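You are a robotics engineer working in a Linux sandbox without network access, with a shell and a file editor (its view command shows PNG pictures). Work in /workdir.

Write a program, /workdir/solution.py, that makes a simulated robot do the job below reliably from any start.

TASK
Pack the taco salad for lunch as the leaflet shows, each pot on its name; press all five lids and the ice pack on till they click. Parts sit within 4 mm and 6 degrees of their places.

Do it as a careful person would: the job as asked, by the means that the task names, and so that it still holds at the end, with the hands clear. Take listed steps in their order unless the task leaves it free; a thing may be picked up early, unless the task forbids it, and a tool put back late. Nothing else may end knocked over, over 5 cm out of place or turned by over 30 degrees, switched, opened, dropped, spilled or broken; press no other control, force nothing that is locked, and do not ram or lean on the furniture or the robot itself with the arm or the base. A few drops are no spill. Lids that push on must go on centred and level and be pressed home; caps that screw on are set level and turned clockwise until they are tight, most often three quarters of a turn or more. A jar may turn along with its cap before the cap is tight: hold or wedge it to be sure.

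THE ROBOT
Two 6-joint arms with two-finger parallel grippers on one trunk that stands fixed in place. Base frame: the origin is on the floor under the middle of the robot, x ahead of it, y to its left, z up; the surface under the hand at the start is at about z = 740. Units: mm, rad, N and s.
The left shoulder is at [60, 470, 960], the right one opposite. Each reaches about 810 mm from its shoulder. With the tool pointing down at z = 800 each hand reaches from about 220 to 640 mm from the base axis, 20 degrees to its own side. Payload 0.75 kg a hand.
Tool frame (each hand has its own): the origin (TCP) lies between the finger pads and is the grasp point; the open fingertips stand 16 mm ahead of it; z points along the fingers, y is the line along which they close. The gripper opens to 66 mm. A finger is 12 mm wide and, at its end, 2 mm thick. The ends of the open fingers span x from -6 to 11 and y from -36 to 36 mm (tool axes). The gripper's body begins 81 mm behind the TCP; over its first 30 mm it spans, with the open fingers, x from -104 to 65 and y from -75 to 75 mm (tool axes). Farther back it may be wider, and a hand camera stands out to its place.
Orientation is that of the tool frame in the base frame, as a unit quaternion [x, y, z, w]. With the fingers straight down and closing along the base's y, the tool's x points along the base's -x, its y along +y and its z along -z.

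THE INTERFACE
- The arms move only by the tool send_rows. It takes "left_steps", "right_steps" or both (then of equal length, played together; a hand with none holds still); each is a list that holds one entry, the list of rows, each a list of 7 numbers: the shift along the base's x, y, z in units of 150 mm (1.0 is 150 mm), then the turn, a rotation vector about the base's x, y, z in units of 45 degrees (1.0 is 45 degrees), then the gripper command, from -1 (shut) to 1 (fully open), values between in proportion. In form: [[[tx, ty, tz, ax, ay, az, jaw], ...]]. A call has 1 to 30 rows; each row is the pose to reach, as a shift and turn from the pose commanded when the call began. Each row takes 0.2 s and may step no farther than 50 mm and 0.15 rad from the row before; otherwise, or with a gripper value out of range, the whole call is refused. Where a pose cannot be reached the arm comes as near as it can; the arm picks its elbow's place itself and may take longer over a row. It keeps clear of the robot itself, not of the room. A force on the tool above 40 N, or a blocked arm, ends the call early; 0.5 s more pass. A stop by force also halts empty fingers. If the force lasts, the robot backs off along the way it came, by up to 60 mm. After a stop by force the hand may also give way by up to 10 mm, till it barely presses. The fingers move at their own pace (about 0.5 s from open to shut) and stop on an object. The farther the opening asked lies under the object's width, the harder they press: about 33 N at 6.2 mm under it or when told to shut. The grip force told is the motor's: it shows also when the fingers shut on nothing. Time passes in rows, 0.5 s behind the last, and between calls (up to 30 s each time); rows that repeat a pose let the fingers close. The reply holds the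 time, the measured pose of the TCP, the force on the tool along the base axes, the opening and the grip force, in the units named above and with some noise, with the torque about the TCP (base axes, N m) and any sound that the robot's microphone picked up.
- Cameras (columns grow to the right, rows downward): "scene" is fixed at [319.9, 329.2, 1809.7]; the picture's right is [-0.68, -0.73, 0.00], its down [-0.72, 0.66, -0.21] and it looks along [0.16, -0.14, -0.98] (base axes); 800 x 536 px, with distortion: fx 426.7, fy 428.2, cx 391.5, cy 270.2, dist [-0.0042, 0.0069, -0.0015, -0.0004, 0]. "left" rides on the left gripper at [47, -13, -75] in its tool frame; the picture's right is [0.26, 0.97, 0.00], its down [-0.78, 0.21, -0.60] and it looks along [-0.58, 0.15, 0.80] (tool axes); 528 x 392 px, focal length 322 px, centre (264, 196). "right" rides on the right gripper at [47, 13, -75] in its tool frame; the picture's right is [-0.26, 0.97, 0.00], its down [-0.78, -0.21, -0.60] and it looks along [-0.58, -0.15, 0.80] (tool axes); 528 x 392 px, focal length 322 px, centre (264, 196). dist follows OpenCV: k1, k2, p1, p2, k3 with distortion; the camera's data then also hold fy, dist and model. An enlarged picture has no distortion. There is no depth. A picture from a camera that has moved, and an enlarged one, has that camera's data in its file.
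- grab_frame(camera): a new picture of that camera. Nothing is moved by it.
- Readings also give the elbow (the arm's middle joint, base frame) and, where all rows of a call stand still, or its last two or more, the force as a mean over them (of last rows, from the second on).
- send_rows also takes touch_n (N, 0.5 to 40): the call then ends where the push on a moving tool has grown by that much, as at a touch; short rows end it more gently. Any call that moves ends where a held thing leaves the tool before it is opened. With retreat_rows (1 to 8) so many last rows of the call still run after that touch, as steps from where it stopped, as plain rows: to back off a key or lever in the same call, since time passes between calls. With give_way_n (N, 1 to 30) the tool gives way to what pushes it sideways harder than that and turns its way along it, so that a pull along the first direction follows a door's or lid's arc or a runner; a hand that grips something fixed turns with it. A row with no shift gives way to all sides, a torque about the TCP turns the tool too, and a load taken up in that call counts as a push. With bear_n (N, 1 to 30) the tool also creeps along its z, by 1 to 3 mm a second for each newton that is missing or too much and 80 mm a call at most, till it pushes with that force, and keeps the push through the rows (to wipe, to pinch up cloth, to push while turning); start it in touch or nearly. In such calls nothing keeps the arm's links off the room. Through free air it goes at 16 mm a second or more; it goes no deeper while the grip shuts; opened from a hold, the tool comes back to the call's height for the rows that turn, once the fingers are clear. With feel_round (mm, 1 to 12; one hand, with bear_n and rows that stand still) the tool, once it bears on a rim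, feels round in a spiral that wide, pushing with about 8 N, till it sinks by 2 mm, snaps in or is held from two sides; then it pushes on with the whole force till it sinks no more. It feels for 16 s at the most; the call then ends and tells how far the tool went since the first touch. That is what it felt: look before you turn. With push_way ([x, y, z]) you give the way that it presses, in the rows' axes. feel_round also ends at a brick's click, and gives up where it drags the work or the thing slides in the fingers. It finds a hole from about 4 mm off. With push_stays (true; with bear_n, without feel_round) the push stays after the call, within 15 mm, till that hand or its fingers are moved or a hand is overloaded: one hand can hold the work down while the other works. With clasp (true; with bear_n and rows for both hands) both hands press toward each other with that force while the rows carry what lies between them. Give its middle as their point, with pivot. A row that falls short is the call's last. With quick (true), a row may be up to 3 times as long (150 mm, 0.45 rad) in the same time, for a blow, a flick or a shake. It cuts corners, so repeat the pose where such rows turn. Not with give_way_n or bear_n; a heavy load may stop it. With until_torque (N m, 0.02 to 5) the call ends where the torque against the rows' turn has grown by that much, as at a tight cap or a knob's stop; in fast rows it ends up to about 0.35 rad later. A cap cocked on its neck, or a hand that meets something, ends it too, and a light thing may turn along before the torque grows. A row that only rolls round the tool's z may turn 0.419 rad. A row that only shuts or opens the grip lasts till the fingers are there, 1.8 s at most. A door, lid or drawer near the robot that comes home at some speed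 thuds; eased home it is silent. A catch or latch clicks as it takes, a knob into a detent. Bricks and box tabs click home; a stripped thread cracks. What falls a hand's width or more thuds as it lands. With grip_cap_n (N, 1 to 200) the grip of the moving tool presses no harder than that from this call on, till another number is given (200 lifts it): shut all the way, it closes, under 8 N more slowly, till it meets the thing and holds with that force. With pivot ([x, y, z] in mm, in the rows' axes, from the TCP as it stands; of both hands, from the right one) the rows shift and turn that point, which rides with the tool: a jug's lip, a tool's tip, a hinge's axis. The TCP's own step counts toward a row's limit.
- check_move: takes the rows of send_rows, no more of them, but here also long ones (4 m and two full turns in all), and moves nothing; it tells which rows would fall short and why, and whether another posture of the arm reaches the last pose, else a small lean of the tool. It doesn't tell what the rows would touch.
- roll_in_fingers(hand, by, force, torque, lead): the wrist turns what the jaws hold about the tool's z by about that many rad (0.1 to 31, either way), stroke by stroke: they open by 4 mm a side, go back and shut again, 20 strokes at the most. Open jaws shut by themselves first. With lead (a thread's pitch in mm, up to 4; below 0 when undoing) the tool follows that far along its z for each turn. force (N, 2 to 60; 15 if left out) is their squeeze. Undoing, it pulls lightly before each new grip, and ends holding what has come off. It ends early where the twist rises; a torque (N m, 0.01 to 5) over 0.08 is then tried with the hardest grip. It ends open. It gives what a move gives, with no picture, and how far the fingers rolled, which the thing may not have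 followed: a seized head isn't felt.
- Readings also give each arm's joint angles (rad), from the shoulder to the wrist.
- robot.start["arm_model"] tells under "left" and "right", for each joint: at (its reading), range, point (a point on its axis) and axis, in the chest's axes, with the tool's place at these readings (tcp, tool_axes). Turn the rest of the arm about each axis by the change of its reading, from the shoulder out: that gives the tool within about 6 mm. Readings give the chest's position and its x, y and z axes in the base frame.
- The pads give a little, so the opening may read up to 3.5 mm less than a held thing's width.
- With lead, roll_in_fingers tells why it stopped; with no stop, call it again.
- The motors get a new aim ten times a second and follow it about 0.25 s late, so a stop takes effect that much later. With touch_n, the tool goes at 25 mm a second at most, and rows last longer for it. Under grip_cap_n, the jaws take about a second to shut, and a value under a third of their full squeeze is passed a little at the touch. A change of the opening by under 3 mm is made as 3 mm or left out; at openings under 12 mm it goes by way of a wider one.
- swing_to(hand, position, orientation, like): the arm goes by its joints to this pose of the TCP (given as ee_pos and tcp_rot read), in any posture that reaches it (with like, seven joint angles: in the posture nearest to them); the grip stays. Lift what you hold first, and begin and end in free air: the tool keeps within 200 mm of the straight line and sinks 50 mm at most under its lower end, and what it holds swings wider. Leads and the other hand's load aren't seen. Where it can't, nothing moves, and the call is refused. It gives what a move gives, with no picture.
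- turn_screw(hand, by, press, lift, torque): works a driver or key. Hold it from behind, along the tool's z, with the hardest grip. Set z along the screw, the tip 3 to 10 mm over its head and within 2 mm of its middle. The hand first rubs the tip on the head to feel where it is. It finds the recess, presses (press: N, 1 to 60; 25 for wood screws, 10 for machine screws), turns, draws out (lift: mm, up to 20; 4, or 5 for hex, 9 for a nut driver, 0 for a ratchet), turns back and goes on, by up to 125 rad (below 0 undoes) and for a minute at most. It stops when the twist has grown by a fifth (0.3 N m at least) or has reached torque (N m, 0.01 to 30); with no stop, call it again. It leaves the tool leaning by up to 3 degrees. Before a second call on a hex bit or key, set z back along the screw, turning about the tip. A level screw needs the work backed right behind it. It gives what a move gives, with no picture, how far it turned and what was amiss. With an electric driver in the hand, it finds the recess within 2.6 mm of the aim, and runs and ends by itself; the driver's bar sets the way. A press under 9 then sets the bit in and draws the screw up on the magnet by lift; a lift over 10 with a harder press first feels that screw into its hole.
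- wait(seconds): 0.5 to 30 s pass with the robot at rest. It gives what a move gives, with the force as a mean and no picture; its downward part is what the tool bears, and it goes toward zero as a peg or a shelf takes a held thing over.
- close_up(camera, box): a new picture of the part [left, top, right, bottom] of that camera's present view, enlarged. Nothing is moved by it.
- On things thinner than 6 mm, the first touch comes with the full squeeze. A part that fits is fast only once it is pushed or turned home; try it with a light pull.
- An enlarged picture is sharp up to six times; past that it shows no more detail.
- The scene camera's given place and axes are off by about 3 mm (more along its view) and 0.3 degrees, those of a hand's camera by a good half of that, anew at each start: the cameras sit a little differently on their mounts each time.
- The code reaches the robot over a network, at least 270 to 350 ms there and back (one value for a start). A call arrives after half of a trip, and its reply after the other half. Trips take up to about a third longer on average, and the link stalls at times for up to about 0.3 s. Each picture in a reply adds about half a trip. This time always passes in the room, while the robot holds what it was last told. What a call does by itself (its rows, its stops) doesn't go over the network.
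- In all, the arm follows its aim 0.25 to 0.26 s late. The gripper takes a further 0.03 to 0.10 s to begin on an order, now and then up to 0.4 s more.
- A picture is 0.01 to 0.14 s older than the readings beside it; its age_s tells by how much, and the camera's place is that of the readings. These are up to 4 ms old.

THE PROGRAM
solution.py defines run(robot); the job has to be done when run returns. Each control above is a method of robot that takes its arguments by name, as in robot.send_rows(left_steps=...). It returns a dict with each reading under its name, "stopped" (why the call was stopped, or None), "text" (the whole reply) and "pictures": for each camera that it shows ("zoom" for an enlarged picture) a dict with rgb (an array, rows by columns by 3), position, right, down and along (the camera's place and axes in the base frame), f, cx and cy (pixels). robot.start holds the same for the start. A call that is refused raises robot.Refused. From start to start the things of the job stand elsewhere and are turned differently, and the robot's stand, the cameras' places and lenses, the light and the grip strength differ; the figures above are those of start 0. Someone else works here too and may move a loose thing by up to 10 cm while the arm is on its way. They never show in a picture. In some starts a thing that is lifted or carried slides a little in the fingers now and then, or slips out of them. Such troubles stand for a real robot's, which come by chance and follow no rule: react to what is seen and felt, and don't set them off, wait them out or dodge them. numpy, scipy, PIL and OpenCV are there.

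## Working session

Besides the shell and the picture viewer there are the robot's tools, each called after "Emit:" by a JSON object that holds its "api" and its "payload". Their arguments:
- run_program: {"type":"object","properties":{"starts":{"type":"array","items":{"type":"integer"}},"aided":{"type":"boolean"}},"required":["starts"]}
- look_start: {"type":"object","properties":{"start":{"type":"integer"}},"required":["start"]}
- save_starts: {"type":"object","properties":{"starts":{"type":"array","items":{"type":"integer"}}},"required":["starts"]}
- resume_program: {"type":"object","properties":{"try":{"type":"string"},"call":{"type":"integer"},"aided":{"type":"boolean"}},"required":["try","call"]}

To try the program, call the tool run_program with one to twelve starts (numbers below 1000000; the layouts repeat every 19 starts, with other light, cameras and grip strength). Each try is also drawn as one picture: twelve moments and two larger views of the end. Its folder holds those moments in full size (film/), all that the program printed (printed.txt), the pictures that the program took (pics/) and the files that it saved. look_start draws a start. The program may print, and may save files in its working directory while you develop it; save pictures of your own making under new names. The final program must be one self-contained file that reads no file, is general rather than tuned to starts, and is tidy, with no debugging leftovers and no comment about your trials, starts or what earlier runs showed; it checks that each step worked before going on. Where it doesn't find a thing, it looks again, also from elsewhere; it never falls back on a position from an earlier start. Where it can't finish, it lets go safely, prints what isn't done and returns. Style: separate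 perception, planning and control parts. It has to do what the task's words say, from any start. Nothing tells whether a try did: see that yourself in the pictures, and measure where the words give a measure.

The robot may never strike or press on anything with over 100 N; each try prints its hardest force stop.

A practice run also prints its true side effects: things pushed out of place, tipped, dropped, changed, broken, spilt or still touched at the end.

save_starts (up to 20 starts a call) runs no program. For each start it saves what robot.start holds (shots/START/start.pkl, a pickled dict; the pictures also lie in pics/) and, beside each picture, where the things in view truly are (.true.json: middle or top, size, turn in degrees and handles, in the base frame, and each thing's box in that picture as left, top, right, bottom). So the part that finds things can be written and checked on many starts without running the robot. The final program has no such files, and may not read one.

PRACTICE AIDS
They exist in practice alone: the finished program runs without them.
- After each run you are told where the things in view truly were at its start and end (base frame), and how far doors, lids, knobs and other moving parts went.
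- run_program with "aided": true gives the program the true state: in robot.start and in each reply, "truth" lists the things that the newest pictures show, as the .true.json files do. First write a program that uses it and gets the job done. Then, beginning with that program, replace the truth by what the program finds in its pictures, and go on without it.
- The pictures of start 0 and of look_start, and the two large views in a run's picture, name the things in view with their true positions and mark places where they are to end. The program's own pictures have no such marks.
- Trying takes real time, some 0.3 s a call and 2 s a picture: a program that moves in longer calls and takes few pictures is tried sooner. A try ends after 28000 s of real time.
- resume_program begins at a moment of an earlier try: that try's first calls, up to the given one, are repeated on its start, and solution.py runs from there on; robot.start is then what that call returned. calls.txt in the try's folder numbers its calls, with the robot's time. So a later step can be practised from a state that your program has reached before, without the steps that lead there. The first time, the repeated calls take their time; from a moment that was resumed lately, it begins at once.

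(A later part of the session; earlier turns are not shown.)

```bash
cd /workdir && sed -n '1845,1862p;2136,2200p;2305,2365p' solution.py
```

```text
    base: Part
    offset: tuple           # in the base's frame
    landmark: Part          # the large part that is measured to find the seat
    entry: float            # the height at which the part meets the base if it is off centre
    rest: float = 0.0       # the height at which it lies till it is pressed; 0 if it is not to be pressed
    slack: float = 4.0      # the most by which it may be found higher than that
    play: float = 0.3       # how far it can shift in the seat
    tolerance: float = 3.5  # the most by which it may be found aside
    presses: int = 0        # how many more times it may be pressed; none once it has clicked
    clicks: int = 0         # how many clicks had been heard before it was set on

    @property
    def pose(self):
        return self.base.pose @ pose_of(self.offset)

    @property
    def misfit(self):
        """How far the part is from its seat: sideways, above its resting height, and turned."""
        self.troubles = 0
        self.started, self.muddled = False, True

    @property
    def clicks(self):
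        return sum(arm.clicks for arm in self.arms)

    def next_step(self):
        world = self.world
        if not self.started:
            return self.start
        if self.muddled:
            return self.take_stock
        if self.uncalibrated:
            return self.calibrate
        if world.tub_lid.base is None and not world.covered(world.tub) and (self.tub_place is None or apart(self.tub_place, world.tub.pose) > 20):
            return self.draw_tub_near
        for seat in self.seats:
            if seat.part.base is not seat.base:
                return partial(self.carry, seat)
            if not seat.part.checked:
                return partial(self.inspect, seat)
            if seat.presses:
                return partial(self.press, seat)
        if len(self.seats) == 1:
            return lambda: self.seats.extend(plan_filling(world, self.names))
        return None

    def work(self):
        for _ in range(MOST_STEPS):
            step = self.next_step()
            if step is None:
                return
            try:
                step()
            except Exception as trouble:
                print(f'Trouble: {trouble}')
                self.troubles, self.muddled = self.troubles + 1, True
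                if self.troubles > MOST_TROUBLES:
                    return

    def finish(self):
        """Lay down whatever is still held, move the arms clear, and say what is not done."""
        for arm in self.arms:
            for action in (self.unload, self.hands.let_go, self.hands.withdraw):
                try:
                    action(arm)
                except Exception as trouble:
                    print(f'Trouble: {trouble}')
        done = [seat.part for seat in self.seats if seat.part.checked and not seat.presses] + [self.world.tub, *self.world.boards]
        undone = [part.name for part in self.world.everything if part not in done]
        print('Not packed: ' + ', '.join(undone) if undone else 'The lunch is packed.')

    def start(self):
        for arm in self.arms:
            self.check_mount(arm)
            arm.park()
        self.started = True

    # ---- taking stock

    def check_mount(self, arm):
        mount = find_mount(arm) if arm in self.unmounted else None
        if mount is not None:
            arm.mount = mount
        if final and part.shape.large and not self.world.covered(seat.base):
            hand = raised(seat.pose @ plan.grip.turned(plan.turn).hand, seat.entry + 10)
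            hands.go_to_vantage(arm, hand, seat.landmark)
            hands.look(arm, seat.landmark)
            hands.descend(arm, raised(hand, 20))
            hands.look(arm, seat.landmark)
        with arm.working_at(source @ plan.grip.hand):
            hands.go_to_vantage(arm, part.pose @ plan.grip.hand, part)
            hands.look(arm, part)
            if max(apart(part.pose, source), apart(seat.pose, target)) > 15 or angle_between(part.pose[:3, 2], source[:3, 2]) > 5 * DEG:
                return
            hands.grasp(arm, part, plan.grip)
        self.source = part.pose
        hands.lift(arm, part)
        seat.presses, seat.clicks = MOST_PRESSES if seat.rest else 0, self.clicks
        with arm.working_at(plan.target @ plan.grip.turned(plan.turn).hand):
            if final:
                hands.insert(arm, seat, plan.turn)
            else:
                hands.lay_down(arm, plan.target @ spin(plan.turn))

    def inspect(self, seat):
        """See whether the part sits well; one that does not counts as loose again."""
        world, part = self.world, seat.part
        arm = min(self.arms, key=lambda arm: (arm.parked, np.linalg.norm(arm.chain.shoulder - part.pose[:3, 3])))
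        heading = np.arctan2(*(part.pose[:3, 3] - arm.chain.shoulder)[1::-1])
        top = carry(part.pose, Z * part.shape.height)
        self.hands.go_to_vantage(arm, pose_of(top, hand_rotation(heading, 0)), part if part.shape.large else seat.landmark)
        picture = world.photograph(arm)
        if world.measure(picture, seat.landmark) is False and not part.shape.large:
            raise Trouble(f'the {seat.landmark.name} is not seen where it should be')
        seen = world.measure(picture, part)
        sideways, height, turned = seat.misfit
        if seen and sideways < seat.tolerance and -seat.slack - seat.rest < height < seat.slack and turned < 5 * DEG:
            self.accept(seat)
        else:
            world.put(part, part.pose, doubt_about(part.shape, 2, 2, 2))
            if not seen:
                raise Trouble(f'the {part.name} is not seen in its seat')

    def accept(self, seat):
        self.world.put(seat.part, seat.ideal, doubt_about(seat.part.shape, min(seat.play, 0.7), 0.4, 0.2), seat.base)
        seat.part.checked = True

    def press(self, seat):
        """Press the part home, unless it has clicked by now. One that will not click is taken off and set on anew."""
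        if self.clicks == seat.clicks:
            self.hands.press(seat)
        if self.clicks > seat.clicks:
            seat.presses = 0
            self.accept(seat)
        else:
            print(f'The {seat.part.name} has not clicked.')
            seat.presses -= 1
            self.world.put(seat.part, seat.part.pose, doubt_about(seat.part.shape, 1, 1, 1), seat.base if seat.presses else None)


def run(robot):
    job = Job(robot)
    job.work()
    job.finish()
```

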